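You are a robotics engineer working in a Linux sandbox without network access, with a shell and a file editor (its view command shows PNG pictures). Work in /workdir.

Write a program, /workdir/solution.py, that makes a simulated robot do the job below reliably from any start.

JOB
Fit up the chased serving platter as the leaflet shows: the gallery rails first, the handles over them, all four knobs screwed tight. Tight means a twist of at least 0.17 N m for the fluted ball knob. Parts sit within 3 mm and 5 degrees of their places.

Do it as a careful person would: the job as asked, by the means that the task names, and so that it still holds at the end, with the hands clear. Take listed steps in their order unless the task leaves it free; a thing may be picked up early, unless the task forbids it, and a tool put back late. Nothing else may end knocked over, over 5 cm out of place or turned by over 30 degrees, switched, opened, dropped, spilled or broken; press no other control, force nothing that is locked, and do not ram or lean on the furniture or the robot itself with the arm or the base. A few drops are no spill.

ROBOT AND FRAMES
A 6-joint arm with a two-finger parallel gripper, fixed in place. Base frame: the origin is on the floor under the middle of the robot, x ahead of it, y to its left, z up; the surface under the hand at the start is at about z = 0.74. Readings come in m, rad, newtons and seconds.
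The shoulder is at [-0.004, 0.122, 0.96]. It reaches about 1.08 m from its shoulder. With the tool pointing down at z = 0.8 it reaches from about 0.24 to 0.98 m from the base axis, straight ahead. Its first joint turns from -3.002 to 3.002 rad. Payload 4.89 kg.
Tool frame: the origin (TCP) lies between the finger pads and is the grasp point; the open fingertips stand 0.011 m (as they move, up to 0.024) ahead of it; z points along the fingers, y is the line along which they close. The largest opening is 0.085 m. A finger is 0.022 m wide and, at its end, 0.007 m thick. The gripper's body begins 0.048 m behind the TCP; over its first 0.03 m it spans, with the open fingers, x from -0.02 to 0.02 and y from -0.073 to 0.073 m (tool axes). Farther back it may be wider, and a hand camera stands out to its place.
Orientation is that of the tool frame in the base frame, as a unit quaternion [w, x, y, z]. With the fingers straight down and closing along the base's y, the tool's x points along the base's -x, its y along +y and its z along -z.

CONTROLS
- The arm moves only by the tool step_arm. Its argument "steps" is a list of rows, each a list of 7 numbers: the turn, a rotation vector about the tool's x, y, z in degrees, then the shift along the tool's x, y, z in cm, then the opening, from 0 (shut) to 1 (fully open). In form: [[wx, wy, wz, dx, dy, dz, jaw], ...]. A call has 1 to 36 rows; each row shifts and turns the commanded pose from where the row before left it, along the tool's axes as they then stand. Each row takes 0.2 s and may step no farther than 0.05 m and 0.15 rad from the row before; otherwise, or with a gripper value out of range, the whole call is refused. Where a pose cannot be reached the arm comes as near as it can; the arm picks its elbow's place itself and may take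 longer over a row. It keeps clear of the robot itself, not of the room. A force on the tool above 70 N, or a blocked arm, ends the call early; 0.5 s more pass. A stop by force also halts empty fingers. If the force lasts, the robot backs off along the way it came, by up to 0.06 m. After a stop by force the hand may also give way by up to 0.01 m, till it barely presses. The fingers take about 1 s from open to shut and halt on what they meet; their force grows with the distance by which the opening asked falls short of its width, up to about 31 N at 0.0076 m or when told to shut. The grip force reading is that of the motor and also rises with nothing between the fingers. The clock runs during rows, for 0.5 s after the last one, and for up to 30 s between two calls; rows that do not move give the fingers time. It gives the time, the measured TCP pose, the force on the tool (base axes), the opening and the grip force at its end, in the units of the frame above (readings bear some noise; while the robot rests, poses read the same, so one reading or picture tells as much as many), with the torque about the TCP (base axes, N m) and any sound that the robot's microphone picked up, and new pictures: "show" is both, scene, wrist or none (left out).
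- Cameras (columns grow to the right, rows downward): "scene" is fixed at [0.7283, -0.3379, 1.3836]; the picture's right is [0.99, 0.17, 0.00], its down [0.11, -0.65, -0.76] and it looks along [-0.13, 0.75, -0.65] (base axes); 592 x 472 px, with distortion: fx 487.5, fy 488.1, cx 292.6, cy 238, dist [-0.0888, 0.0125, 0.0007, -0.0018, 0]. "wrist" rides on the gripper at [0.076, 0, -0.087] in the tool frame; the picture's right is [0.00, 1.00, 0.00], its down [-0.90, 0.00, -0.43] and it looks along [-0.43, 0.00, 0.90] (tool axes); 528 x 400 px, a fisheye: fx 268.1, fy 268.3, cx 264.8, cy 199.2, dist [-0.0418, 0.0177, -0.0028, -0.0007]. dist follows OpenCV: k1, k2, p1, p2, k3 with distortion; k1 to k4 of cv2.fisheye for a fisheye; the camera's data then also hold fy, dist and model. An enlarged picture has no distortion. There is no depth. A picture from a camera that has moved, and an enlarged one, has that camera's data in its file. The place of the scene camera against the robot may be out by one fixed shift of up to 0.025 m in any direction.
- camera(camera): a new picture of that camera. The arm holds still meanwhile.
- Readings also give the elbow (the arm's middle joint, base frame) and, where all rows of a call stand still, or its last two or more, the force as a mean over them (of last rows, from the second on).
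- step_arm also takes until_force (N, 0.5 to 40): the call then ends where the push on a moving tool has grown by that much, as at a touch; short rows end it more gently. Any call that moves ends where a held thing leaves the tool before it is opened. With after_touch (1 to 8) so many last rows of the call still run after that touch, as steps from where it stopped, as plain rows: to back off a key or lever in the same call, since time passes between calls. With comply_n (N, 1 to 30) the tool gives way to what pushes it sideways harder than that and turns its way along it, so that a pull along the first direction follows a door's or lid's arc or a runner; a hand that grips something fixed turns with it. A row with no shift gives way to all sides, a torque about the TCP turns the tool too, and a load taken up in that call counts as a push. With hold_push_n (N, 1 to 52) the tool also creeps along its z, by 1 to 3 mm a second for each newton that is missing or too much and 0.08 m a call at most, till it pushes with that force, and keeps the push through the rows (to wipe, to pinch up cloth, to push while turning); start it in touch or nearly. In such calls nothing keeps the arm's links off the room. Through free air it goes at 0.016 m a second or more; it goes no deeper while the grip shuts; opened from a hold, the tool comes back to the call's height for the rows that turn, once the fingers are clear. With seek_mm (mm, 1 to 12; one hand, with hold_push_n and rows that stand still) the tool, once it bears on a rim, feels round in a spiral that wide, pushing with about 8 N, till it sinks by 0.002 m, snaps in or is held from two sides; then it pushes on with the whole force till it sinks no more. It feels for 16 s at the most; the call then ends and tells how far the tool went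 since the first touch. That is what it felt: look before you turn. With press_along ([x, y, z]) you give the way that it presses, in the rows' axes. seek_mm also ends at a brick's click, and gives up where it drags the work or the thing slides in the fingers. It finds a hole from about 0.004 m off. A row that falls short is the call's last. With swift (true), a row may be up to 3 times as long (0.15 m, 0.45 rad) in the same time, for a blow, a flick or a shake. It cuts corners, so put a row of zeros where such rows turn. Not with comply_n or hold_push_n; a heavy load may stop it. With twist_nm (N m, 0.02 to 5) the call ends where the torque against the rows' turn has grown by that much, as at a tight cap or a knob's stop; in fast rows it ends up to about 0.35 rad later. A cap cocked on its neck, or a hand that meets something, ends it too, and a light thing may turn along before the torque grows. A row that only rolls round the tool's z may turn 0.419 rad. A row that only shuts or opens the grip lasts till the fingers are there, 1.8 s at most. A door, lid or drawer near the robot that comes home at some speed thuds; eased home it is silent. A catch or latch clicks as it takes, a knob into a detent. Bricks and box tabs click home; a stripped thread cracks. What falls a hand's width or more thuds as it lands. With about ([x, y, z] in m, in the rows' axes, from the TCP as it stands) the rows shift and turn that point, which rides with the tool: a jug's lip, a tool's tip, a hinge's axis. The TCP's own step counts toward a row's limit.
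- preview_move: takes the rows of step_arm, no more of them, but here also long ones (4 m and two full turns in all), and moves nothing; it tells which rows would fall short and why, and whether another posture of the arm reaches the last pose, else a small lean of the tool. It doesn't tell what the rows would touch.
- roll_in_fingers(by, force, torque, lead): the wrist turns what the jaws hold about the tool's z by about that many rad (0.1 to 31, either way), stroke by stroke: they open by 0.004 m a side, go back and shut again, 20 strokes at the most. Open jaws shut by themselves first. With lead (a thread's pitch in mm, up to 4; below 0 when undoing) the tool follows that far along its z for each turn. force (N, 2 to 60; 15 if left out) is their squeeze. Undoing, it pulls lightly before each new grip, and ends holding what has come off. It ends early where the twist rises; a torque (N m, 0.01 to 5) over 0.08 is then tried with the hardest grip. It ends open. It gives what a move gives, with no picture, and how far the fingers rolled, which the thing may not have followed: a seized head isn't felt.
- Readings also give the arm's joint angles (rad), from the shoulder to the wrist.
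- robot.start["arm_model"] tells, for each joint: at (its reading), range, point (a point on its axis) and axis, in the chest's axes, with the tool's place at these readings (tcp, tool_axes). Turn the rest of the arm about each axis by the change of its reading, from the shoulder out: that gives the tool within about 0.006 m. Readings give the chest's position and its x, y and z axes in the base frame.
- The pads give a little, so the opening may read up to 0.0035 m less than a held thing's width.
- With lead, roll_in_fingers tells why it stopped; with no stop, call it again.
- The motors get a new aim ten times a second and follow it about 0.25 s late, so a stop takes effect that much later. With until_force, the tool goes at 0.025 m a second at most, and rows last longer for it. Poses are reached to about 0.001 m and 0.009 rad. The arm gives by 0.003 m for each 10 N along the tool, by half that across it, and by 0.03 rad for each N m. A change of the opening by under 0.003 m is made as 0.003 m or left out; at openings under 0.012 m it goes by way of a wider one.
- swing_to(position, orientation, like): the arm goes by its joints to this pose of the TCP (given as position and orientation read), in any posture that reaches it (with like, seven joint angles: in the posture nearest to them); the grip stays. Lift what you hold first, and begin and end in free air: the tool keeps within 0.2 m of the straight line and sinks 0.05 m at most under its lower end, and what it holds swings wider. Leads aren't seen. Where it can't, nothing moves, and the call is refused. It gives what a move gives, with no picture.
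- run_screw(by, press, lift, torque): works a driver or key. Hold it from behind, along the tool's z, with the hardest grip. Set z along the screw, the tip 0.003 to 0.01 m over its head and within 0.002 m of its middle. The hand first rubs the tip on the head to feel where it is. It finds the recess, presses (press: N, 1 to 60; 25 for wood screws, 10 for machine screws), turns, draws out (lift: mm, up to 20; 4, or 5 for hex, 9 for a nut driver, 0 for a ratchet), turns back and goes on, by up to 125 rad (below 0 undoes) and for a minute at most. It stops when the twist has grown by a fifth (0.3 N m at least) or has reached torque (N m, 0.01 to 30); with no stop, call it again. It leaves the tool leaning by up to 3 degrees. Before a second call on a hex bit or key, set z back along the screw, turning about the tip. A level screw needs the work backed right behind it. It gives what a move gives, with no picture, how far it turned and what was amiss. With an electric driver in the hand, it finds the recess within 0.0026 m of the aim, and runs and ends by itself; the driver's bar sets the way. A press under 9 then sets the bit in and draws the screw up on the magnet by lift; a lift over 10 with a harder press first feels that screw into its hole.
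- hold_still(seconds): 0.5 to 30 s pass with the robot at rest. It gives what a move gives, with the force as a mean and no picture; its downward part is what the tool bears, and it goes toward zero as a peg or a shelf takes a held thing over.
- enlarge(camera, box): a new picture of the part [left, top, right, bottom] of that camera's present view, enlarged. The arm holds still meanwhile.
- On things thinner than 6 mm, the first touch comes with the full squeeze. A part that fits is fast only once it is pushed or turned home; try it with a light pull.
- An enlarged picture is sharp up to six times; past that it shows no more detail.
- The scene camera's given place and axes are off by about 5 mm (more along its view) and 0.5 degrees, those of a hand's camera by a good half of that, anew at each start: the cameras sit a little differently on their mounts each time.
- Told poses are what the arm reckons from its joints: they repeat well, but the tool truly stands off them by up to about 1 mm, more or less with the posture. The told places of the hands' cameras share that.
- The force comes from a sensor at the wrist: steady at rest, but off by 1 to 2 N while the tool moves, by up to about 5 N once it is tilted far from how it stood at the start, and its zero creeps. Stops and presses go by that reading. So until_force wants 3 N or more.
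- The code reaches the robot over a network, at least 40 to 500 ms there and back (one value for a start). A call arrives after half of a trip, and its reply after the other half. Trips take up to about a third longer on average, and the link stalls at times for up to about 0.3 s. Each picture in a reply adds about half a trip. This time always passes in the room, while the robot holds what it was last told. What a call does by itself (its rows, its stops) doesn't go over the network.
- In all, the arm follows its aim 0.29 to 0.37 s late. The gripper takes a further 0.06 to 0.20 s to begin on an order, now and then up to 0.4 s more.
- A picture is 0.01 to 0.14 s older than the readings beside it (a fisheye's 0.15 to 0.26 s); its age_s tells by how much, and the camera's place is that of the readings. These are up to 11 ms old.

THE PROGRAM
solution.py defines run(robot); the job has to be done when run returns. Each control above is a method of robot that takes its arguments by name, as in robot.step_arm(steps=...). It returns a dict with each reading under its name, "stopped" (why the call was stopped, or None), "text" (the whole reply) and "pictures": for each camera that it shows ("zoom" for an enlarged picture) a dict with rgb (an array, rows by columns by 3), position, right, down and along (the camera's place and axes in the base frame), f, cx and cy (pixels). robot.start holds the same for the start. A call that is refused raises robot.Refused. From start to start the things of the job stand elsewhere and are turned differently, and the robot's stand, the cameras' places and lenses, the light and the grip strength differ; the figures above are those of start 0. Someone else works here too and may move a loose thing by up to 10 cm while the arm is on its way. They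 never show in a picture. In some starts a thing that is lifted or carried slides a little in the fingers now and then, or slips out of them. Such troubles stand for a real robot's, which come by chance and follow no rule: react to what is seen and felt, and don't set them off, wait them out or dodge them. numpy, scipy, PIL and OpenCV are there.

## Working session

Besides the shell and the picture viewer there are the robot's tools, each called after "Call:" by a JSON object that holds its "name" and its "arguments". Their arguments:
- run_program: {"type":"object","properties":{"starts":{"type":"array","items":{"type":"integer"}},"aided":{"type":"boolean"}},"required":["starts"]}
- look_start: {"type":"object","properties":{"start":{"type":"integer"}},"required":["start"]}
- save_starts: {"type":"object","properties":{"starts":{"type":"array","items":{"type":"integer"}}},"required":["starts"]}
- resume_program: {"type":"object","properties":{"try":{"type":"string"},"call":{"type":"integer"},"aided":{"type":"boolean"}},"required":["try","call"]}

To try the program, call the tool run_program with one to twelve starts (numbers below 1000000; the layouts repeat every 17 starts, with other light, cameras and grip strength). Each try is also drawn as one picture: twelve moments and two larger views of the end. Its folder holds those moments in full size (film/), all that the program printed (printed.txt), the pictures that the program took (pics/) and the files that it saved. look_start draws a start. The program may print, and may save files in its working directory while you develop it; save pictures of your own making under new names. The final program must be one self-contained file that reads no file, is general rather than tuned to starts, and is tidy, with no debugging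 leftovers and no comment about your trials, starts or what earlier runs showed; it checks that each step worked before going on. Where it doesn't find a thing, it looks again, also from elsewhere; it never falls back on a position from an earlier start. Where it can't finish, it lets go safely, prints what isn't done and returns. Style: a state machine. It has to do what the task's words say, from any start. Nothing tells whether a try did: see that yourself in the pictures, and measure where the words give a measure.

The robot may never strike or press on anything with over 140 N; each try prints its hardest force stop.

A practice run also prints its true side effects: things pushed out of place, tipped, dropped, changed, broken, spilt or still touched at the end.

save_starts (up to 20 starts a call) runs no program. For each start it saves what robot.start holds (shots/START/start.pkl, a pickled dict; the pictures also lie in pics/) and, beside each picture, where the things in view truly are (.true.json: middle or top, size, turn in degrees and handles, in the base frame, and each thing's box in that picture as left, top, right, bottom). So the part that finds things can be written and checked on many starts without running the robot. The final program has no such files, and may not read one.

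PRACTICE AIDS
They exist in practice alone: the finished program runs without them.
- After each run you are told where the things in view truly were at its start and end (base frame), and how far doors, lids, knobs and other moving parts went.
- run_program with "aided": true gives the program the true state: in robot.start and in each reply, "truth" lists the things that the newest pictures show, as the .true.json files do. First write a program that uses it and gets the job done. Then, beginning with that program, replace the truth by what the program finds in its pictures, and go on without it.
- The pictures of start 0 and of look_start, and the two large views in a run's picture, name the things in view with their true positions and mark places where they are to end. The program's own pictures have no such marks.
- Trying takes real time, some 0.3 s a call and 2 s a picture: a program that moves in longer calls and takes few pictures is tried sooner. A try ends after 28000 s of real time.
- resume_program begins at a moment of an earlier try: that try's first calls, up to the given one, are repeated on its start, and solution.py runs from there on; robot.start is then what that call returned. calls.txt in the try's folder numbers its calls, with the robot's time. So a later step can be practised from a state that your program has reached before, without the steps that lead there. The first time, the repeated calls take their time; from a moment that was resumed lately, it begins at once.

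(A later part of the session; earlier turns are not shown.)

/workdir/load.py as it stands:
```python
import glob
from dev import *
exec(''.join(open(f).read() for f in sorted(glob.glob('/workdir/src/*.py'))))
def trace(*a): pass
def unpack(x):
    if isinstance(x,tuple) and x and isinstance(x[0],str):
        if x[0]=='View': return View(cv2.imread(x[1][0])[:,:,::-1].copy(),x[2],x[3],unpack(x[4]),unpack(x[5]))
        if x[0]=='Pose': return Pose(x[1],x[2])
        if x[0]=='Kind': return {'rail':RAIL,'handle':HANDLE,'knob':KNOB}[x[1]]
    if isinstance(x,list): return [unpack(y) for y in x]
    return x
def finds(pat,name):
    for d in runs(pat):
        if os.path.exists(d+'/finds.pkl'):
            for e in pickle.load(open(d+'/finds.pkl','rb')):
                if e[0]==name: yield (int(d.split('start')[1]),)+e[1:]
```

```bash
cd /workdir && cat src/50_inspect.py src/60_plan.py
```

```text
# ---------------------------------------------------------------- finding and measuring

ANYHOW = (0.03, 0.03, 0.02, 0.1, 0.1, 0.3)      # how far a pose may be off: shifts, then turns
BARELY = (0.002, 0.002, 0.0002, 0.001, 0.001, 0.004)
UNTURNED = (0.01, 0.01, 0.01, 1e-4, 1e-4, 1e-4)
ENDWISE = (0.03, 0.03, 0.02, 1e-4, 0.2, 0.3)    # two eyes do not tell how a bar is rolled


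def fit_standing_bar(guess, views, reach):
    """A bar by its eyes, or None. A rail that shows its countersinks is upside down."""
    kind = guess.kind
    seen = [(k, find_eye(view, guess.features[k], UP, kind.rim, reach)) for k, view in views if k < 2]
    pose, _, kept = fit_pose(guess.pose, guess.model, seen, ENDWISE)
    trace(kind.name, len(kept), [s and (round(s.score, 2), round(s.sunk, 2)) for _, s in seen], pose.p, 1e3 * (pose.p - guess.pose.p))  #dbg
    if len(kept) < 3:
        return None
    if kind is RAIL and np.mean([sighting.sunk for _, sighting in kept]) > 0.075:
        pose = pose.nudged([0, 0, kind.top, np.pi, 0, 0])
    return Part(kind, pose)


def fit_lying_bar(guess, views):
    """A rail by the outlines of its ends, or a handle by its arch. None if they do not show."""
    pose, model = guess.pose, np.vstack([guess.model, CROWN])
    for reach in (0.028, 0.004):
        if guess.kind is RAIL:
            seen = [(k, find_outline(view, RAIL.profile, pose.at(model[k]), pose.R[:, 2], reach)) for k, view in views]
        else:
            seen = [(k, find_crown(view, pose, reach)) for k, view in views if k == 2]
        pose, _, kept = fit_pose(pose, model, seen, ENDWISE if guess.kind is RAIL else UNTURNED)
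    trace("lying", guess.kind.name, len(kept), [s and round(s.score, 2) for _, s in seen], pose.p, pose.R[:, 2], 1e3 * (pose.p - guess.pose.p))  #dbg
    return Part(guess.kind, pose) if len(kept) >= max(2, len(seen) - 1) else None


class Inspector:
    """Takes the hand camera to where it can see, and makes poses of what it sees."""

    def __init__(self, robot, arm, bench):
        self.arm, self.bench, self.camera = arm, bench, Camera(robot, arm)
        self.surveys = 0
        self.stud_views = []    # (stud, view) from the newest measurement of the platter

    def survey(self):
        """Look the whole work place over, each time from other places. Gives the platter's and the parts' rough poses."""
        rows, columns = (((-0.11, 0.13), np.linspace(-0.39, 0.39, 4)),
                         ((-0.13, 0.06, 0.24), np.linspace(-0.48, 0.48, 5)))[self.surveys % 2]
        views = []
        for k, row in enumerate(rows):
            for column in columns[::(-1) ** k]:
                target = self.bench.board.at([row, column, 0])
                if self.bench.stand(target, self.bench.yaw, 0.33, 0.04):
                    views.append(self.camera.look(target, 0.17))
        self.surveys += 1
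        board = self.bench.board = refine_board(views, self.bench.board)
        plane = board.shifted(0.01 * UP)
        found = spot_parts(views, plane) + spot_lying_bars(views, plane)
        return spot_platter(views, board), [(score, part) for score, middle, part in found if board.local(middle)[0] < 0.3]

    def platter(self, guess, tops, swing):
        """The platter's exact pose, or None if it is not there. tops tells for some studs what is uppermost on them.

        The first time, more views are taken, and they also tell how the camera sits on the hand.
        """
        first = self.camera.mount is CAMERA
        model = STUDS + np.outer([tops.get(k) is KNOB for k in range(4)], UP) * (KNOB.seat + KNOB.top)
        yaw = self.arm.plane_of(Pose(guess.p, tool_axes(0)))
        self.stud_views = []
        for roll, orbit in [(swing, 0.3), (swing, -0.3)] + first * [(2.1, 0), (0, 0), (-2.1, 0)]:
            if self.bench.stand(guess.p, yaw + roll, 0.3, 0.055, orbit=orbit):
                self.stud_views += [(k, self.camera.look(guess.at(model[k]), 0.034)) for k in range(4)]
        views = [(k, view) for k, view in self.stud_views if k in tops]
        pose = guess
        for reach in (0.016, 0.003):
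            points, axis = pose.at(model), pose.R[:, 2]
            seen = [(k, find_outline(view, KNOB.profile, points[k], axis, reach) if tops[k] is KNOB
                     else find_stud(view, points[k], axis, reach, tops[k])) for k, view in views]
            pose, mount, kept = fit_pose(pose, model, seen, ANYHOW, CAMERA if first else None)
            for _, view in self.stud_views:
                view.mount = mount or view.mount
        trace("platter", len(kept), len(views), pose.p, np.degrees(pose.R[:2, 2]), np.degrees(bearing(pose.R[:, 0])), mount and 1e3 * (mount.p - CAMERA.p))  #dbg
        if len(kept) < max(5, 0.6 * len(views)) or len({k for k, _ in kept}) < 3:
            return None
        self.camera.mount = mount or self.camera.mount
        return pose

    def on_seat(self, seat, platter):
        """How far each eye of a part, or a knob, is off its seat, in the platter's axes. None if no part shows there."""
        part, axis = seat.part(platter), platter.R[:, 2]
        seen = [(n, find_outline(view, KNOB.profile, point + 0.003 * axis, axis, 0.007) if seat.kind is KNOB
                 else find_rim(view, point, axis, seat.kind.rim, 0.005))
                for n, point in enumerate(part.features) for k, view in self.stud_views if k == seat.studs[n]]
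        pose, _, kept = fit_pose(part.pose, part.model, seen, ENDWISE)
        offsets = (pose.at(part.model) - part.features) @ platter.R
        trace("on seat", len(kept), [s and round(s.score, 2) for _, s in seen], np.round(1e3 * offsets, 1).tolist())  #dbg
        return offsets if len(kept) >= 2 * len(seat.studs) else None

    def studs_from_here(self, platter, tops):
        """Sightings of the studs named in tops, from where the hand is."""
        tips = platter.at(STUDS)
        return [(k, find_stud(self.camera.look(tips[k], 0.022), tips[k], platter.R[:, 2], 0.0045, under))
                for k, under in tops.items()]

    def part(self, guess):
        """A part's exact pose, or None if it is not about where it is thought to be."""
        return self.knob(guess) if guess.kind is KNOB else self.bar(guess)

    def bar(self, guess):
        """A rail or a handle. One that was last known to lean may have stood up, or fallen on that side."""
        kind, standing, lying = guess.kind, guess.turned(UP), guess.fallen()
        leans, middle = guess.tilt > 0.15, standing.features.mean(0)
        marks = [*standing.features] + [lying.pose.at(CROWN)] * (leans and kind is HANDLE)
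        yaw = self.bench.easy_yaw(bearing(guess.pose.R[:, 0]), middle)
        views = [(k, self.camera.look(mark, 0.03 if k < 2 else 0.055)) for side in (0.05, -0.05)
                 if self.bench.stand(middle, yaw, 0.12 + 0.6 * kind.span, kind.span / 2 - 0.03, side)
                 for k, mark in enumerate(marks)]
        return (fit_standing_bar(standing, views, 0.016) or fit_standing_bar(standing, views, 0.03)
                or (fit_lying_bar(lying, views) if leans else None))

    def knob(self, guess):
        middle = guess.features[0]
        yaw = self.arm.plane_of(Pose(middle, tool_axes(0)))
        views = [self.camera.look(middle, 0.032) for back, side in ((0.07, 0.06), (-0.01, 0), (0.07, -0.06))
                 if self.bench.stand(middle, yaw, 0.2, back, side)]
        if len(views) < 2:
            return None
        middle, axis, score = find_knob(views, middle, 0.016)
        trace("knob", round(score, 2), middle, axis, 1e3 * (middle - guess.features[0]))  #dbg
        if score < 0.35:
            return None
        axis = UP if angle_between(axis, UP) < 0.6 else axis
        return Part(KNOB, Pose(middle - KNOB.top * axis, frame(ASKEW, axis)))

    def glimpse(self, part, reach):
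        """How far a knob, or the eye of a bar nearest the camera, shows from where it should be, in the tool's axes.

        One view does not tell its distance, so it is taken to lie as far along the tool as it should. None if not seen.
        """
        if part.kind is not KNOB and part.tilt > np.pi / 2:
            part = part.turned(-part.pose.R[:, 2])
        point = max(part.features, key=lambda feature: self.arm.pose.local(feature)[0])
        view, axis = self.camera.look(point, part.kind.rim + reach), part.pose.R[:, 2]
        if part.kind is KNOB:
            sighting = find_outline(view, KNOB.profile, point, axis, reach)
        else:
            sighting = find_eye(view, point, axis, part.kind.rim, reach)
        trace("glimpse", sighting and (round(sighting.score, 2), (1e3 * (view.tool.local(view.onto(sighting.point, point, view.tool.R[:, 2])) - self.arm.pose.local(point))).round(2).tolist()[:2], round(1e3 * (view.tool.local(sighting.point) - self.arm.pose.local(point))[2], 1)), self.arm.reading["width"])  #dbg
        return sighting and view.tool.local(view.onto(sighting.point, point, view.tool.R[:, 2])) - self.arm.pose.local(point)


# ---------------------------------------------------------------- planning grips and resting places

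@dataclass
class Grip:
    tool: Pose
    opening: float
    square: bool                # whether the part then lies in the fingers as it has to for fitting


def drawn_back(tool):
    """The pose from which the fingers go in to a part, and to which they come out."""
    return tool.nudged([0, 0, -0.045, 0, 0, 0])


def grips_for(part):
    """Poses of the tool that take the part, each with its cost: squarely if it stands, else so that it can be stood up."""
    kind, up = part.kind, part.pose.R[:, 2]
    if kind is KNOB and part.tilt > 0.6:
        skews = [skew for skew in np.arange(-10, 11) * 0.3 if abs(skew) * np.sin(max(part.tilt, np.pi / 2)) < 0.31]
        return [(Pose(part.features[0], tool_axes(bearing(-up) + skew, 0.2)).nudged([0, 0, -0.0135, 0, 0, 0]),
                 0.01 * abs(skew) * np.sin(part.tilt)) for skew in skews]
    if kind is KNOB:
        return [(Pose(part.pose.p + kind.hold[1] * UP, tool_axes(yaw)), 0.0) for yaw in np.arange(24) * np.pi / 12]
    if part.lying:
        hold, past, lean = (UP * RAIL.top / 2, 0.0055, 0.0) if kind is RAIL else (CROWN, 0.0027, 0.17)
        way = -UP * np.cos(lean) - unit(up * [1, 1, 0]) * np.sin(lean)
        return [(Pose(part.pose.at(hold) + (past - FINGERTIP) * way, frame(end * part.pose.R[:, 0], way)), 0.0) for end in (1, -1)]
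    stance = part.pose if part.tilt < np.pi / 2 else part.pose.nudged([0, 0, kind.top, np.pi, 0, 0])
    return [(stance.nudged([0, 0, 0, 0, 0, yaw]) * Pose(np.array([kind.hold[0], 0, kind.hold[1]]), tool_axes(0)), 0.0)
            for yaw in (0, np.pi)]


def plan_grip(bench, part, obstacles):
    """The grip that takes the part with the most room, the least lean and the least roll."""
    on_felt = part.points()[:, 2].min() > bench.board.p[2] - 0.004
    if not on_felt:
        obstacles = np.vstack([obstacles] + [bench.board.at(line) for inset in (0, 0.02, 0.04)
                                             for line in rectangle(BOARD_SIZE - inset, 0.008)])
    options, openings = [], (part.kind.opening, part.kind.width + 0.009)
    if part.lying:
        openings = [0.008 + (RAIL.top if part.kind is RAIL else HANDLE.width)]
    for wanted, cost in grips_for(part):
        for opening in openings:
            tool = bench.leaned(wanted, wanted.at([0, 0, 0.012]), opening)
            if tool:
                lean = angle_between(tool.R[:, 2], wanted.R[:, 2])
                merit = min(0.008, clearance(tool, opening, obstacles)) + 0.1 * opening - 0.02 * lean - cost
                square = lean < 1e-3 and part.tilt < 0.6 and (on_felt or part.kind is not KNOB)
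                options.append((merit - 0.0003 * abs(bench.arm.roll_of(tool)), Grip(tool, opening, square)))
    if not options:
        raise Trouble(f"a {part.kind.name} is out of reach")
    return max(options, key=lambda option: option[0])[1]


def plan_roll(bench, rail, obstacles):
    """Poses of the tool that pinch a lying rail by the edge of an eye and roll it past its tipping point, or None."""
    along, across, top = rail.pose.R.T
    up = across * np.sign(across[2])
    options = []
    for eye in rail.features - RAIL.top / 2 * top:
        for way in (along, -along):
            pinch = Pose(eye + (RAIL.rim - 0.0055 + FINGERTIP) * up, frame(way, -up))
            tools = [pinch.swung(angle * np.cross(top, up), rail.pose.p - RAIL.rim * up) for angle in np.linspace(0, 1.02, 9)]
            if all(bench.allows(tool, RAIL.opening) for tool in [*tools, drawn_back(tools[-1])]):
                room = min(clearance(tool, RAIL.opening, obstacles) for tool in tools)
                options += [(min(room, 0.02) - 0.001 * abs(bench.arm.roll_of(pinch)), tools)] * (room > 0.004)
    return max(options, key=lambda option: option[0])[1] if options else None


def plan_rest(bench, kind, held, obstacles):
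    """A pose of the tool that sets the held part down on free felt, as upright as the hand can turn it.

    A rail that is not held upright is laid on its side, where there is room to roll it over.
    """
    arm, board, up = bench.arm, bench.board, held.R[:, 2]
    if kind is RAIL and abs(up[1]) > 0.7:
        up = -held.R[:, 1] * np.sign(held.R[2, 1])
    way, utmost = unit(up * [1, 1, 0] + 1e-9), {RAIL: 0.96, HANDLE: 1.22, KNOB: 1.08}[kind]
    if kind is RAIL and up[2] > 0.7:
        way = np.array([0, 1, 0])
    tilt = min(angle_between(up, -UP), 0.35 if way[0] < -0.4 else utmost)
    level = Pose(np.zeros(3), tool_axes(0) @ turn(tilt * np.cross(-UP, way)).T)
    points = Part(kind, level * held).points()
    level = level.shifted(-np.append(points[:, :2].mean(0), points[:, 2].min()))
    points += level.p
    ground = cKDTree(obstacles[:, :2])
    options = []
    for yaw in np.arange(24) * np.pi / 12:
        for x in np.linspace(-0.1, 0.1, 5):
            for y in np.linspace(-0.33, 0.33, 23):
                spot = board * Pose(np.array([x, y, 0]), turn(yaw * UP))
                edge = (BOARD_SIZE / 2 - np.abs(board.local(spot.at(points))[:, :2])).min()
                room = min(3 * edge, ground.query(spot.at(points[::4])[:, :2])[0].min() - 0.01)
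                tool, over = spot * level, Pose(spot.p + 0.2 * UP, tool_axes(bench.yaw))
                if room > 0.005 and arm.reaches(over) and arm.reaches(drawn_back(tool)) and bench.allows(tool, kind.opening):
                    room = min(0.05, room, 2 * clearance(tool, kind.opening, obstacles))
                    options.append((room - 0.02 * np.linalg.norm(tool.p - arm.pose.p) - 0.002 * abs(arm.roll_of(tool)), tool))
    for _, tool in sorted(options, key=lambda option: -option[0]):
        part = Part(kind, tool * held)
        if kind is not RAIL or part.tilt < 0.8 or plan_roll(bench, part.fallen(), obstacles):
            return tool
    raise Trouble("there is no free place on the felt")
```

```bash
cd /workdir && cat src/30_fine.py src/35_knob.py src/36_coarse.py
```

```text
# ---------------------------------------------------------------- pictures

CAMERA = Pose(np.array([0.0764, 0.0, -0.087]),
              np.array([[0, 1, 0], [-0.90283, 0, -0.43], [-0.43, 0, 0.90283]]).T)

# ways to mix a picture's (logarithmic) colours before its edges are taken
PLAIN = np.eye(3, dtype=np.float32)
VIVID = 3 * PLAIN - 2 / 3
GOLD = np.array([[0, 0, 0], [2, 2, 2], [-2, -2, -2]], np.float32)


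@dataclass
class View:
    """An enlarged picture of the hand camera, with the tool's pose and the camera's place on the tool."""
    rgb: np.ndarray
    f: float
    centre: np.ndarray
    tool: Pose
    mount: Pose

    @staticmethod
    def of(picture, mount):
        told = Pose(np.array(picture["position"], float), frame(np.array(picture["right"]), picture["along"]))
        return View(picture["rgb"], picture["f"], np.array([picture["cx"], picture["cy"]]),
                    told * CAMERA.inverse(), mount)

    @property
    def camera(self):
        return self.tool * self.mount

    def project(self, points, mount=None):
        local = (self.tool * (mount or self.mount)).local(points)
        return local[..., :2] / np.maximum(local[..., 2:], 1e-6) * self.f + self.centre

    def onto(self, point, origin, normal):
        """Where the ray through a point meets a plane."""
        eye = self.camera.p
        return eye + (point - eye) * ((origin - eye) @ normal) / ((point - eye) @ normal)

    def holds(self, points, margin=0):
        pixels = self.project(points)
        size = np.array(self.rgb.shape[1::-1])
        return np.all((pixels >= margin) & (pixels <= size - 1 - margin), axis=-1)

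    def sample(self, points, blur=0.0):
        """Colours at a 2-D array of points."""
        rgb = cv2.GaussianBlur(self.rgb, (0, 0), blur) if blur > 0.7 else self.rgb
        return cv2.remap(rgb.astype(np.float32), self.project(points).astype(np.float32), None, cv2.INTER_LINEAR,
                         borderMode=cv2.BORDER_REPLICATE)


class Patch:
    """A view laid flat on a plane, with the directions of its edges."""

    def __init__(self, view, plane, half, step, mix=PLAIN, crisp=0.0, floor=1e-6):
        self.view, self.plane, self.step = view, plane, step
        self.n = int(round(half / step))
        ticks = np.arange(-self.n, self.n + 1) * step
        x, y = np.meshgrid(ticks, ticks)
        self.points = plane.at(np.dstack([x, y, 0 * x]))
        self.seen = view.holds(self.points, 2)
        pixel = np.linalg.norm(plane.p - view.camera.p) / view.f
        self.rgb = view.sample(self.points, 0.4 * step / pixel)
        smooth = np.log(cv2.GaussianBlur(self.rgb, (0, 0), max(0.8, pixel / step)) + 12) @ mix
        gx = cv2.Sobel(smooth, -1, 1, 0) * self.seen[..., None]
        gy = cv2.Sobel(smooth, -1, 0, 1) * self.seen[..., None]
        slope = (gx + 1j * gy).astype(np.complex64)
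        power = (np.abs(slope) ** 2).mean(-1)
        grain = np.median(power[self.seen]) if self.seen.any() else 0.0
        faint = floor + 2 * grain + crisp * cv2.GaussianBlur(power, (0, 0), 4.0)
        self.lines = (slope ** 2).mean(-1) / (power + faint)        # edge directions, either way round
        self.rises = slope.mean(-1) / np.sqrt(power + faint)        # which way it gets brighter

    def flatten(self, points):
        """Where points show in the patch, as complex numbers in pixels from its middle."""
        eye, local = self.plane.local(self.view.camera.p), self.plane.local(points)
        flat = eye + (local - eye) * (eye[2] / (eye[2] - local[..., 2:]))
        return (flat[..., 0] + 1j * flat[..., 1]) / self.step

    def match(self, line, reach, bright=0):
        """How well a closed or open line of points fits the edges, for each shift up to reach.

        bright is +1 if the left of the line has to be the brighter side, -1 the darker, 0 either.
        """
        flat = self.flatten(line)
        normals = 1j * np.gradient(flat)
        normals /= np.abs(normals) + 1e-9
        r = int(reach / self.step)
        image = self.rises if bright else self.lines
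        weights = bright * np.conj(normals) if bright else np.conj(normals) ** 2
        pad = max(0, r + int(np.abs(flat).max()) + 2 - self.n)
        image = np.pad(image, pad) if pad else image
        total = np.zeros((2 * r + 1, 2 * r + 1), np.complex64)
        for spot, weight in zip(flat, weights.astype(np.complex64)):
            col, row = (int(round(c)) + self.n + pad - r for c in (spot.real, spot.imag))
            total += weight * image[row:row + 2 * r + 1, col:col + 2 * r + 1]
        return total.real / len(flat)

    def support(self, line):
        """How well each point of a line fits the edges just where it is."""
        flat = self.flatten(line)
        normals = 1j * np.gradient(flat)
        edges = map_coordinates(self.lines, [flat.imag + self.n, flat.real + self.n], order=1)
        return (edges * np.conj(normals / (np.abs(normals) + 1e-9)) ** 2).real

    def peaks(self, scores, count=1, apart=0.005, least=-1.0):
        """The best places of a map from match, as (score, point)."""
        top = maximum_filter(scores, size=2 * int(apart / self.step) + 1)
        rows, cols = np.nonzero((scores >= top) & (scores > least))
        r = len(scores) // 2
        return [(float(scores[rows[k], cols[k]]), self.plane.at(np.array([cols[k] - r, rows[k] - r, 0]) * self.step))
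                for k in np.argsort(-scores[rows, cols])[:count]]


class Mosaic(Patch):
    """Several views laid flat on one plane. With sharp, each spot is taken mainly from the view most straight above it."""

    def __init__(self, views, plane, half, step, mix, sharp=0):
        self.view, self.plane, self.step, self.n = views[0], plane, step, int(round(half / step))
        lines, rises, shares = 0, 0, 1e-9
        for view in views:
            patch = Patch(view, plane, half, step, mix, floor=0.6)
            share = patch.seen / np.linalg.norm(patch.points - view.camera.p, axis=-1) ** sharp
            lines, rises, shares = lines + share * patch.lines, rises + share * patch.rises, shares + share
        self.lines, self.rises = (lines / shares).astype(np.complex64), (rises / shares).astype(np.complex64)

    def search(self, shape, yaws, bright=False, count=1):
        """The poses in the plane, as (score, pose), at which a shape fits best. A shape is a list of lines."""
        def planes(image):
            return np.dstack([image.real, image.imag]).astype(np.float32)

        image, found = planes(self.rises if bright else self.lines), []
        for yaw in yaws:
            lines = [line @ [1, 1j, 0] * np.exp(1j * yaw) / self.step for line in shape]
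            spots, normals = np.hstack(lines), np.exp(1j * np.angle(1j * np.hstack([np.gradient(line) for line in lines])))
            r = int(np.abs(spots).max()) + 1
            stencil = np.zeros((2 * r + 1, 2 * r + 1), complex)
            np.add.at(stencil, tuple(np.round([spots.imag + r, spots.real + r]).astype(int)), normals ** (1 if bright else 2))
            scores = cv2.matchTemplate(image, planes(stencil), cv2.TM_CCORR) / len(spots)
            found += [(score, Pose(point, self.plane.R @ turn(UP * yaw))) for score, point in self.peaks(scores, count, 0.02)]
        return sorted(found, key=lambda entry: -entry[0])


def circle(plane, radius, count=40, start=0.0, span=2 * np.pi, below=0.0):
    angles = start + (np.arange(count) + 0.5) / count * span
    return plane.at(np.column_stack([radius * np.cos(angles), radius * np.sin(angles), 0 * angles - below]))


def stroke(a, b, count=12):
    return a + (b - a) * np.linspace(0, 1, count)[:, None]


def rectangle(size, spacing, corner=0.0):
    """The four sides of a rectangle about the origin, anticlockwise, less the corners."""
    corners = np.sign(STUDS) * [*size / 2, 0]
    return [stroke(a + corner * unit(b - a), b - corner * unit(b - a), max(3, int(np.linalg.norm(b - a) / spacing)))
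            for a, b in zip(corners, np.roll(corners, -1, axis=0))]


def polar(view, plane, radii):
    """Logarithmic colours along spokes from the plane's origin, and the spokes."""
    spokes = circle(Pose(np.zeros(3), np.eye(3)), 1.0, 72)
    return np.log(view.sample(plane.at(spokes[:, None] * np.asarray(radii)[None, :, None])) + 40), spokes


def sharpen_circle(view, plane, radius, slack, bright=0):
    """Fit a circle to the edge that runs within slack of a rough one. Gives its middle and radius."""
    offsets = np.linspace(-2 * slack, 2 * slack, 65)
    colours, spokes = polar(view, plane, radius + offsets)
    slope = np.gradient(cv2.GaussianBlur(np.exp(colours), (0, 1), 2.0), axis=1)
    slope = np.maximum(-bright * slope.mean(-1), 0) if bright else np.linalg.norm(slope, axis=-1)
    slope *= np.exp(-(offsets / (1.5 * slack)) ** 4)
    found = offsets[slope.argmax(1)]
    trust = np.minimum(1, slope.max(1) / (np.median(slope.max(1)) + 1e-6))
    terms = np.column_stack([spokes[:, :2], np.ones(len(spokes))])
    fit = least_squares(lambda x: trust * (terms @ x - found) / slack, np.zeros(3), loss="cauchy", f_scale=0.15,
                        x_scale=slack).x
    return plane.at([fit[0], fit[1], 0]), radius + fit[2]


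@dataclass
class Sighting:
    """A feature as seen in one view. Its point lies on the right ray; how far along is only rough."""
    view: View
    point: np.ndarray
    score: float
    sunk: float = 0.0           # how plainly an eye shows a countersink

    def miss(self, point, mount=None):
        """How far the sighting's ray passes from a point, across the picture."""
        pixels = self.view.project(point, mount) - self.view.project(self.point)
        return pixels * np.linalg.norm(point - self.view.camera.p) / self.view.f


def find_stud(view, guess, axis, reach, under=None):
    """The middle of a stud's flat tip, or None. The eye of a part that lies under the tip helps to find it."""
    plane = Pose(guess, frame(view.camera.p - guess + 1e-4 * view.camera.R[:, 0], axis))
    patch = Patch(view, plane, reach + (0.022 if under else 0.008), 0.00016)
    tip = circle(plane, TIP_RADIUS)
    bright = patch.match(tip, reach, bright=1)
    scores = 0.45 * np.maximum(bright, 0.8 * patch.match(tip, reach))
    scores += 0.3 * patch.match(circle(plane, STUD_RADIUS, 24, np.pi / 2, np.pi, 0.0012), reach)
    for side in (-STUD_RADIUS, STUD_RADIUS):
        scores += 0.125 * patch.match(stroke(plane.at([0, side, -0.0015]), plane.at([0, side, -0.008]), 6), reach)
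    if under:
        rims = patch.match(circle(plane, under.rim, 48, below=-under.seat - under.top), reach)
        scores += 0.6 * (maximum_filter(rims, 11) - rims.max())
    score, point = patch.peaks(scores)[0]
    if score < 0.4 or not view.holds(point, 8):
        return None
    if bright.flat[scores.argmax()] > 0.6:
        point, _ = sharpen_circle(view, Pose(point, plane.R), TIP_RADIUS, 0.0004, bright=1)
    return Sighting(view, point, score)


def find_eye(view, guess, axis, rim, reach):
    """The middle of an eye's top face, or None."""
    plane = Pose(guess, frame(view.camera.R[:, 0], axis))
    patch = Patch(view, plane, reach + rim + 0.002, 0.00025, crisp=0.2)
    found = []
    for scale in (0.88, 0.94, 1.0, 1.06, 1.12):
        outer = patch.match(circle(plane, rim * scale, 56), reach)
        holes = [patch.match(circle(plane, radius * scale), reach) for radius in (HOLE_RADIUS, SINK_RADIUS)]
        found.append((*patch.peaks((outer + np.maximum(*holes)) / 2)[0], scale))
    score, point, scale = max(found, key=lambda entry: entry[0])
    if score < 0.6 or not view.holds(point, 8):
        return None
    point, radius = sharpen_circle(view, Pose(point, plane.R), HOLE_RADIUS * scale, 0.0005)
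    rings, _ = polar(view, Pose(point, plane.R), radius + np.array([0.0006, 0.0018]) * scale)
    sunk = float(np.abs(rings[:, 0] - rings[:, 1]).mean())
    return Sighting(view, view.camera.p + (point - view.camera.p) * HOLE_RADIUS / radius, score, sunk)


def find_rim(view, guess, axis, rim, reach):
    """The middle of the top face of an eye that sits on a stud, or None."""
    plane = Pose(guess, frame(view.camera.p - guess + 1e-4 * view.camera.R[:, 0], axis))
    patch = Patch(view, plane, reach + rim + 0.002, 0.00025, VIVID, crisp=0.3)
    scores = 0.65 * patch.match(circle(plane, rim, 56), reach)
    scores += 0.35 * patch.match(circle(plane, HOLE_RADIUS, 20, -np.pi / 2, np.pi), reach)
    score, point = patch.peaks(scores)[0]
    return Sighting(view, point, score) if score > 0.4 else None


def fit_pose(start, model, sightings, spread, mount=None):
    """The pose that puts the model's points on their sightings, given as (index, Sighting or None).

    spread tells how far each of the six ways of start may be off. With mount, the camera's place on the
    tool is fitted too. Sightings that disagree are left out. Gives the pose, the mount and those kept.
    """
    spread = np.append(spread, [0.003] * 3 + [0.006] * 3 if mount else [])

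    def unpack(x):
        return start.nudged((x * spread)[:6]), mount and mount.nudged((x * spread)[6:])

    def misses(x):
        pose, fitted = unpack(x)
        return np.array([sighting.miss(pose.at(model[k]), fitted) for k, sighting in sightings])

    sightings = [entry for entry in sightings if entry[1]]
    while sightings:
        x = least_squares(lambda x: np.append(misses(x) / 0.0003, x), np.zeros(len(spread)), loss="soft_l1").x
        sizes = np.linalg.norm(misses(x), axis=1)
        if sizes.max() < 0.0012:
            return *unpack(x), sightings
        del sightings[sizes.argmax()]
    return start, mount, []


def outline(profile, feature, axis, eye, count=72):
    """The outline, as seen from eye, of a round thing: a knob, the end of a bar or a handle's crown."""
    sides = frame(np.cross(feature - eye, ASKEW), feature - eye)
    ways = circle(Pose(np.zeros(3), sides), 1.0, 96)
    along = ways @ axis
    across = ways - along[:, None] * axis
    radii, heights = np.divide(profile, 1000).T
    ring = np.argmax(np.outer(along, heights) + np.outer(np.linalg.norm(across, axis=1), radii), axis=1)
    corners = heights[ring, None] * axis + radii[ring, None] * unit(across + 1e-9)
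    corners = np.vstack([corners, corners[:1]])
    run = np.append(0, np.cumsum(np.linalg.norm(np.diff(corners @ sides[:, :2], axis=0), axis=1)))
    stops = np.arange(count) * run[-1] / count
    return feature + np.column_stack([np.interp(stops, run, c) for c in corners.T])


def arch_lines(pose, eye):
    """The lines that the arch of a lying handle shows, as seen from eye."""
    legs = [pose.at(ARCH[:15]), pose.at(ARCH[-15:])]
    return [leg + side * unit(np.cross(np.gradient(leg, axis=0), leg - eye)) for leg in legs for side in (-0.0035, 0.0035)]


def facing_patch(view, middle, half, step):
    return Patch(view, Pose(middle, frame(view.camera.R[:, 0], view.camera.p - middle)), half, step, VIVID, crisp=0.7)


def find_outline(view, profile, guess, axis, reach):
    """A round thing whose axis is known, by its outline in one view, or None."""
    patch = facing_patch(view, guess, reach + 0.02, 0.0002)
    score, point = patch.peaks(patch.match(outline(profile, guess, axis, view.camera.p), reach))[0]
    return Sighting(view, point, score) if score > 0.25 else None


def find_crown(view, pose, reach):
    """The crown of a handle that lies on its side at about this pose, or None."""
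    crown, eye = pose.at(CROWN), view.camera.p
    patch = facing_patch(view, crown, reach + 0.045, 0.0004)
    scores = sum(maximum_filter(patch.match(line, reach), 5) for line in arch_lines(pose, eye)) / 8
    score, point = patch.peaks(scores + patch.match(outline(CROWN_PROFILE, crown, pose.R[:, 0], eye), reach) / 2)[0]
    return Sighting(view, point, score) if score > 0.35 else None


def meet(origins, rays, guess):
    """The point nearest to all rays; along a lone ray, the one nearest to guess."""
    across = [np.eye(3) - np.outer(ray, ray) for ray in rays]
    return np.linalg.solve(sum(across) + 1e-5 * np.eye(3), sum(a @ o for a, o in zip(across, origins)) + 1e-5 * guess)


def rate_knob(patch, middle, axis, reach=0.0):
    """How well a knob fits just there, or for each shift up to reach. Where its foot shows, that counts too."""
    def rate(line):
        return patch.match(line, reach) if reach else patch.support(line).mean()

    score = rate(outline(KNOB.profile, middle, axis, patch.view.camera.p))
    if axis @ unit(middle - patch.view.camera.p) < 0.3:
        return score
    foot = Pose(middle - KNOB.top * axis, frame(ASKEW, axis))
    rings = sum(rate(circle(foot, radius)) for radius in FOOT_RINGS) / 2
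    return score + 0.7 * ((maximum_filter(rings, int(0.003 / patch.step)) if reach else rings) - 0.3)


def find_knob(views, guess, reach):
    """A knob's middle, its axis (foot to top) and the match, from two or more views of it."""
    axes = [heading(yaw) * np.sin(tilt) + UP * np.cos(tilt) for tilt in np.linspace(0, np.pi, 11)
            for yaw in np.linspace(0, 2 * np.pi, 1 + int(18 * np.sin(tilt)), endpoint=False)]
    middle, origins = guess, [view.camera.p for view in views]
    for reach, step in ((reach, 0.0005), (0.0025, 0.00025)):
        patches = [facing_patch(view, middle, reach + 0.017, step) for view in views]
        trials = [[patch.peaks(rate_knob(patch, middle, axis, reach))[0] for patch in patches] for axis in axes]
        ranks = [*np.argsort([-sum(score for score, _ in trial) for trial in trials])[:3], 0]
        places = [meet(origins, [unit(point - o) for (_, point), o in zip(trials[k], origins)], middle) for k in ranks]
        middle = places[0]
    patches = [facing_patch(view, middle, 0.019, 0.00016) for view in views]

    def refine(start):
        def pose(x):
            return start.nudged([*x[:3] * 0.0004, *x[3:] * 0.08, 0])

        def misfit(x):
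            return -np.mean([rate_knob(patch, pose(x).p, pose(x).R[:, 2]) for patch in patches])

        best = minimize(misfit, np.zeros(5), method="Nelder-Mead",
                        options={"initial_simplex": np.vstack([np.zeros(5), np.eye(5)]), "xatol": 0.05, "maxfev": 250})
        return pose(best.x).p, pose(best.x).R[:, 2], -best.fun

    return max((refine(Pose(place, frame(ASKEW, axes[k]))) for k, place in zip(ranks, places)), key=lambda found: found[2])


def find_board(picture):
    """The felt board's pose from the scene camera, or None."""
    x, y = np.meshgrid(np.arange(-0.2, 1.2, 0.005), np.arange(-1.2, 1.2, 0.005))
    points = np.dstack([x, y, 0 * x + TABLE_Z + BOARD_THICK])
    local = Pose(picture["position"], frame(picture["right"], picture["along"])).local(points)
    flat = local[..., :2] / np.maximum(local[..., 2:], 1e-3)
    square = np.minimum((flat ** 2).sum(-1, keepdims=True), 1.2)
    flat *= 1 + picture["dist"][0] * square + picture["dist"][1] * square ** 2
    pixels = (flat * picture["f"] + [picture["cx"], picture["cy"]]).astype(np.float32)
    rgb = cv2.remap(cv2.GaussianBlur(picture["rgb"], (0, 0), 1), pixels, None, cv2.INTER_LINEAR).astype(float)
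    green = (rgb[..., 1] > 1.03 * rgb[..., ::2].max(-1) + 1) & (np.hypot(x, y) < 1.2)
    green = cv2.morphologyEx(green.astype(np.uint8), cv2.MORPH_OPEN, np.ones((3, 3)))
    if not green.any():
        return None
    _, labels = cv2.connectedComponents(cv2.dilate(green, np.ones((45, 45))))
    felt = (green > 0) & (labels == np.bincount(labels[green > 0]).argmax())
    middle, (width, length), angle = cv2.minAreaRect(points[felt][:, :2].astype(np.float32))
    across = np.radians(angle + (0 if width < length else 90))
    yaw = bearing(middle) + wrap(across - bearing(middle), np.pi)
    return Pose(np.array([*middle, TABLE_Z + BOARD_THICK]), frame(heading(yaw), UP))


def thin_out(found, apart):
    """Of entries (score, point, ...) that lie close together, only the best."""
    kept = []
    for entry in sorted(found, key=lambda entry: -entry[0]):
        if all(np.linalg.norm(entry[1] - other[1]) > apart for other in kept):
            kept.append(entry)
    return kept


def spot_round_things(views, plane):
    """For each kind, the places near the plane, as (score, point), that look like its eyes or like a knob."""
    found = {RAIL: [], HANDLE: [], KNOB: []}
    cells = plane.at([[x, y, 0] for x in np.arange(-4, 7) * 0.08 for y in np.arange(-9, 10) * 0.08])
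    for view in views:
        for cell in cells[view.holds(cells, -20)]:
            patch, gold = (Patch(view, Pose(cell, plane.R), 0.062, 0.0006, mix, crisp=0.5) for mix in (VIVID, GOLD))
            holes = np.maximum(*(patch.match(circle(patch.plane, r, 24), 0.044) for r in (HOLE_RADIUS, SINK_RADIUS)))
            for kind in (RAIL, HANDLE):
                rims = patch.match(circle(patch.plane, kind.rim, 32), 0.044)
                found[kind] += patch.peaks(np.minimum(maximum_filter(rims, 2), holes), 4, least=0.42)
            ball = outline(KNOB.profile, cell, UP, view.camera.p, 48)
            scores = 0.65 * patch.match(ball, 0.044) + 0.35 * gold.match(ball, 0.044, bright=-1)
            found[KNOB] += patch.peaks(scores, 4, least=0.42)
    return {kind: thin_out(places, 0.016) for kind, places in found.items()}


def pair_eyes(eyes, mosaic, kind):
    """Rough poses, as (score, middle, part), of parts that join two of the eyes by a straight bar."""
    found = []
    for k, (first_score, a) in enumerate(eyes):
        for second_score, b in eyes[:k]:
            if abs(np.linalg.norm(b - a) - kind.span) < 0.013:
                pose = Pose((a + b) / 2 - kind.top * UP, frame(b - a, UP))
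                lines = [stroke(*mosaic.plane.p * UP + ([a, b] + side * pose.R[:, 1]) * [1, 1, 0], 24)[2:-2]
                         for side in np.linspace(-0.009, 0.009, 13)]
                bar = np.mean(np.max([mosaic.support(line) for line in lines], axis=0))
                found.append((min(first_score, second_score, bar), pose.p, Part(kind, pose)))
    return [entry for entry in found if entry[0] > 0.42]


def spot_parts(views, plane):
    """Rough poses of all parts that the views seem to show near the plane, as (score, middle, part)."""
    places = spot_round_things(views, plane)
    mosaic = Mosaic(views, plane, 0.6, 0.0015, VIVID)
    bars = pair_eyes(places[RAIL], mosaic, RAIL) + pair_eyes(places[HANDLE], mosaic, HANDLE)
    eyes = [eye for _, _, part in bars for eye in part.features]
    return bars + [(score, point, Part(KNOB, Pose(point - KNOB.top * UP, np.eye(3)))) for score, point in places[KNOB]
                   if score > 0.62 or all(np.linalg.norm(point - eye) > 0.014 for eye in eyes)]


def side_view(kind):
    """The lines that a bar shows when it lies on its side, as (x, z, 0) in its own axes."""
    if kind is RAIL:
        holes = [circle(Pose(np.array([0.0135 * k, 0, 0]), np.eye(3)), 0.0033 if k % 2 else 0.004, 12) for k in range(-7, 8)]
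        return [line + [0, RAIL.top / 2, 0] for line in holes + rectangle(np.array([0.261, RAIL.top]), 0.005)]
    arch = ARCH[:, [0, 2, 1]]
    return ([arch + side * np.cross(unit(np.gradient(arch, axis=0)), UP) for side in (-0.0035, 0.0035)]
            + [stroke(np.array([-0.06, z, 0]), np.array([0.06, z, 0]), 15) for z in (0.0, 0.004)])


def spot_lying_bars(views, plane):
    """Rough poses, as (score, middle, part), of rails and handles that seem to lie on their sides."""
    mosaic, found = Mosaic(views, plane, 0.66, 0.0015, VIVID, sharp=30), []
    for kind, yaws, allowance in ((RAIL, np.arange(0, 180, 1.5), 0.17), (HANDLE, np.arange(0, 360, 4), -0.05)):
        found += thin_out([(score + allowance, pose.p, Part(kind, pose.nudged([0, 0, 0, -np.pi / 2, 0, 0])))
                           for score, pose in mosaic.search(side_view(kind), np.radians(yaws), count=3)], 0.07)[:2]
    return [entry for entry in found if entry[0] > 0.42]


def spot_platter(views, board):
    """The rough pose of the platter (the middle of its studs' tips), or None."""
    mosaic = Mosaic(views, board.shifted((PLATTER_HEIGHT - STUD_HEIGHT - 0.003) * UP), 0.6, 0.003, GOLD)
    score, pose = mosaic.search(rectangle(PLATE_SIZE, 0.012, 0.015), np.radians(np.arange(0, 180, 2)), bright=True)[0]
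    return pose.shifted(STUD_HEIGHT * UP) if score > 0.45 else None


def refine_board(views, board):
    mosaic = Mosaic(views, board, 0.46, 0.002, VIVID)
    score, pose = mosaic.search(rectangle(BOARD_SIZE - 0.002, 0.02), np.radians(np.arange(-4, 4.1, 0.4)))[0]
    return pose if score > 0.35 else board
```

```bash
cd /workdir && cat t25.py && cat sm.sh && ls runs | tail -30 && time python3 t25.py '016_*' 2>&1 | cut -c1-260 | tail -80
```

```text
# replay the close look at bars from the traces of the drop tests
from load import *
import load, re, sys
out=[]
def ray(v): return unit(v.camera.R@np.append((np.array(v.rgb.shape[1::-1])/2-v.centre)/v.f,1))
load.trace=lambda *a: out.append(a)
for d in runs(sys.argv[1]):
    if not os.path.exists(d+'/log.pkl'): continue
    T=open(d+'/trace.txt').read().split('\n'); L=None; n=0
    mount=CAMERA.shifted(np.array([float(x) for x in re.search(r'platter.*\[(.*)\]','\n'.join(T))[1].split()])/1e3)
    for i,l in enumerate(T):
        if l.startswith('== LOCATE') and i+2<len(T) and re.match(r'(rail|handle) [012] ',T[i+1]) and n<4:
            n+=1; L=L or log(d); kind=RAIL if T[i+1][0]=='r' else HANDLE
            a=int(l.split()[-1]); b=int([x for x in T[i+1:] if x.startswith('==')][0].split()[-1])
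            E=[r for _,_,r in L[a:b] if 'zoom' in r['pictures']]
            W=[View.of(r['pictures']['zoom'],mount) for r in E]; m=len(W)//2
            if len(W) not in (4,6): continue
            marks=[meet([W[k].camera.p,W[k+m].camera.p],[ray(W[k]),ray(W[k+m])],np.array([.5,.3,.77])) for k in range(2)]
            print(marks) if len(sys.argv)>2 else 0; mid=np.mean(marks,0); mid[2]=0.769 if kind is RAIL else 0.762
            g=Part(kind,Pose(mid-kind.top*UP,frame(marks[1]-marks[0],UP)))
            views=[(k%m,v) for k,v in enumerate(W)]
            out.clear(); p=fit_standing_bar(g,views,0.016) or fit_standing_bar(g,views,0.03)
            j=[x for x in T[i+1:i+4] if x.startswith('lying')]
            if not p and j:
                up=np.array([float(x) for x in re.findall(r'\[([^\]]*)\]',j[0])[2].split()])
                p=fit_lying_bar(g.turned(up),views)
            t=[t for r in E for t in r['truth'] if kind.name in t['name']]; t=min(t,key=lambda t:np.linalg.norm(t['centre']-mid)) if t else None
            print(d[-3:],a,kind.name,[(o[1],) if o[0]!='lying' else o[2:4] for o in out],'tilt',t and t['tilt'],
                  p and ('%.0f'%np.degrees(p.tilt),t and (1e3*(p.pose.at([0,0,0.009 if kind is RAIL else 0.025])-t['centre'])).round(1)))
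#!/bin/bash
# short view of a trace: one line per event
grep -v -E "^(==|\[|glimpse|platter|  |entry|check|roll [0-9]|first|on seat)" runs/$1/trace.txt | sed -E 's/\[\([^]]*\)\]//; s/\[None[^]]*\]//; s/ +/ /g; s/the commanded pose.*one//' | cut -c1-${2:-120}
014_start44
014_start56
014_start57
014_start58
014_start60
014_start61
014_start62
014_start65
015_start68
015_start69
015_start70
015_start71
015_start74
015_start75
015_start77
015_start78
015_start82
015_start83
015_start84
015_start95
016_start103
016_start105
016_start107
016_start109
016_start111
016_start112
016_start116
016_start117
016_start129
016_start146
103 154 rail [(1,), (4,)] tilt 180 ('180', array([ 0.2, -1.2, -1.2]))
103 223 rail [(0,), (0,), (4, [0.68, 0.52, 0.68, 0.54])] tilt 90 ('90', array([ 0.1, -1.3,  0.2]))
103 240 rail [(0,), (0,), (4, [0.65, 0.51, 0.67, 0.54])] tilt 90 ('90', array([-0.2, -1.8,  0.7]))
105 155 handle [(0,), (0,), (2, [0.46, 0.51])] tilt 104 ('96', array([ 0.6, -0. , -3. ]))
105 177 handle [(0,), (0,), (0, [None, None])] tilt 0 None
107 96 rail [(2,), (4,)] tilt 0 ('0', array([-1.2, -0.2,  0.2]))
107 104 rail [(2,), (4,)] tilt 0 ('0', array([-1.4, -0.2,  0.5]))
107 112 rail [(2,), (4,)] tilt 0 ('0', array([-1.2, -0.3, -0.2]))
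107 120 rail [(2,), (4,)] tilt 0 ('0', array([-1.4, -0.2, -0.1]))
109 96 rail [(2,), (4,)] tilt 0 ('0', array([-0.8, -0.7,  0.7]))
109 104 rail [(2,), (4,)] tilt 0 ('0', array([-0.6, -0.7,  0.3]))
109 169 handle [(0,), (0,), (2, [0.54, 0.57])] tilt 97 ('96', array([ 1.5, -1.3,  0.4]))
109 191 handle [(0,), (0,), (0, [None, None])] tilt 0 None
111 96 rail [(2,), (2,)] tilt 12 None
111 161 handle [(0,), (0,), (1, [None, 0.47])] tilt 69 None
112 68 rail [(0,), (0,), (4, [0.68, 0.49, 0.72, 0.56])] tilt 90 ('90', array([ 1.3, -0.4,  0.6]))
112 85 rail [(0,), (0,), (4, [0.68, 0.5, 0.72, 0.56])] tilt 90 ('90', array([ 1.3, -0.8, -0.1]))
112 102 rail [(0,), (0,), (4, [0.67, 0.51, 0.72, 0.54])] tilt 90 ('90', array([ 0.4, -0.3,  0.5]))
116 96 rail [(0,), (0,), (4, [0.7, 0.4, 0.71, 0.38])] tilt 90 ('90', array([ 0.2, -0.3, -0.1]))
116 131 rail [(0,), (0,), (4, [0.69, 0.49, 0.68, 0.45])] tilt 90 ('90', array([-0.2, -0.2,  0.6]))
116 181 rail [(0,), (0,), (4, [0.69, 0.5, 0.65, 0.46])] tilt 90 ('90', array([ 0.8, -0.7,  2.7]))
117 96 rail [(0,), (0,), (4, [0.4, 0.66, 0.28, 0.59])] tilt 94 ('90', array([-1.7, -1.3, -0.2]))
117 113 rail [(0,), (0,), (1, [None, 0.34, None, 0.31])] tilt 90 None
129 68 rail [(0,), (0,), (4, [0.68, 0.44, 0.68, 0.53])] tilt 90 ('90', array([ 0.7, -2.1,  0.5]))
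129 125 rail [(0,), (0,), (4, [0.68, 0.45, 0.7, 0.57])] tilt 90 ('90', array([ 0.6, -2.1,  0.7]))
146 68 rail [(0,), (0,), (4, [0.68, 0.52, 0.71, 0.57])] tilt 90 ('90', array([-0.6, -1.9,  2.2]))
146 89 rail [(0,), (0,), (4, [0.65, 0.53, 0.71, 0.55])] tilt 90 ('90', array([-0.5, -2.4,  2. ]))
146 136 rail [(0,), (0,), (4, [0.67, 0.52, 0.72, 0.55])] tilt 90 ('90', array([-0.7, -2.2,  1.5]))
146 188 rail [(1,), (1,), (1, [0.27, None, None, None])] tilt 40 None
real	0m27.918s
user	0m26.706s
sys	0m1.222s
```

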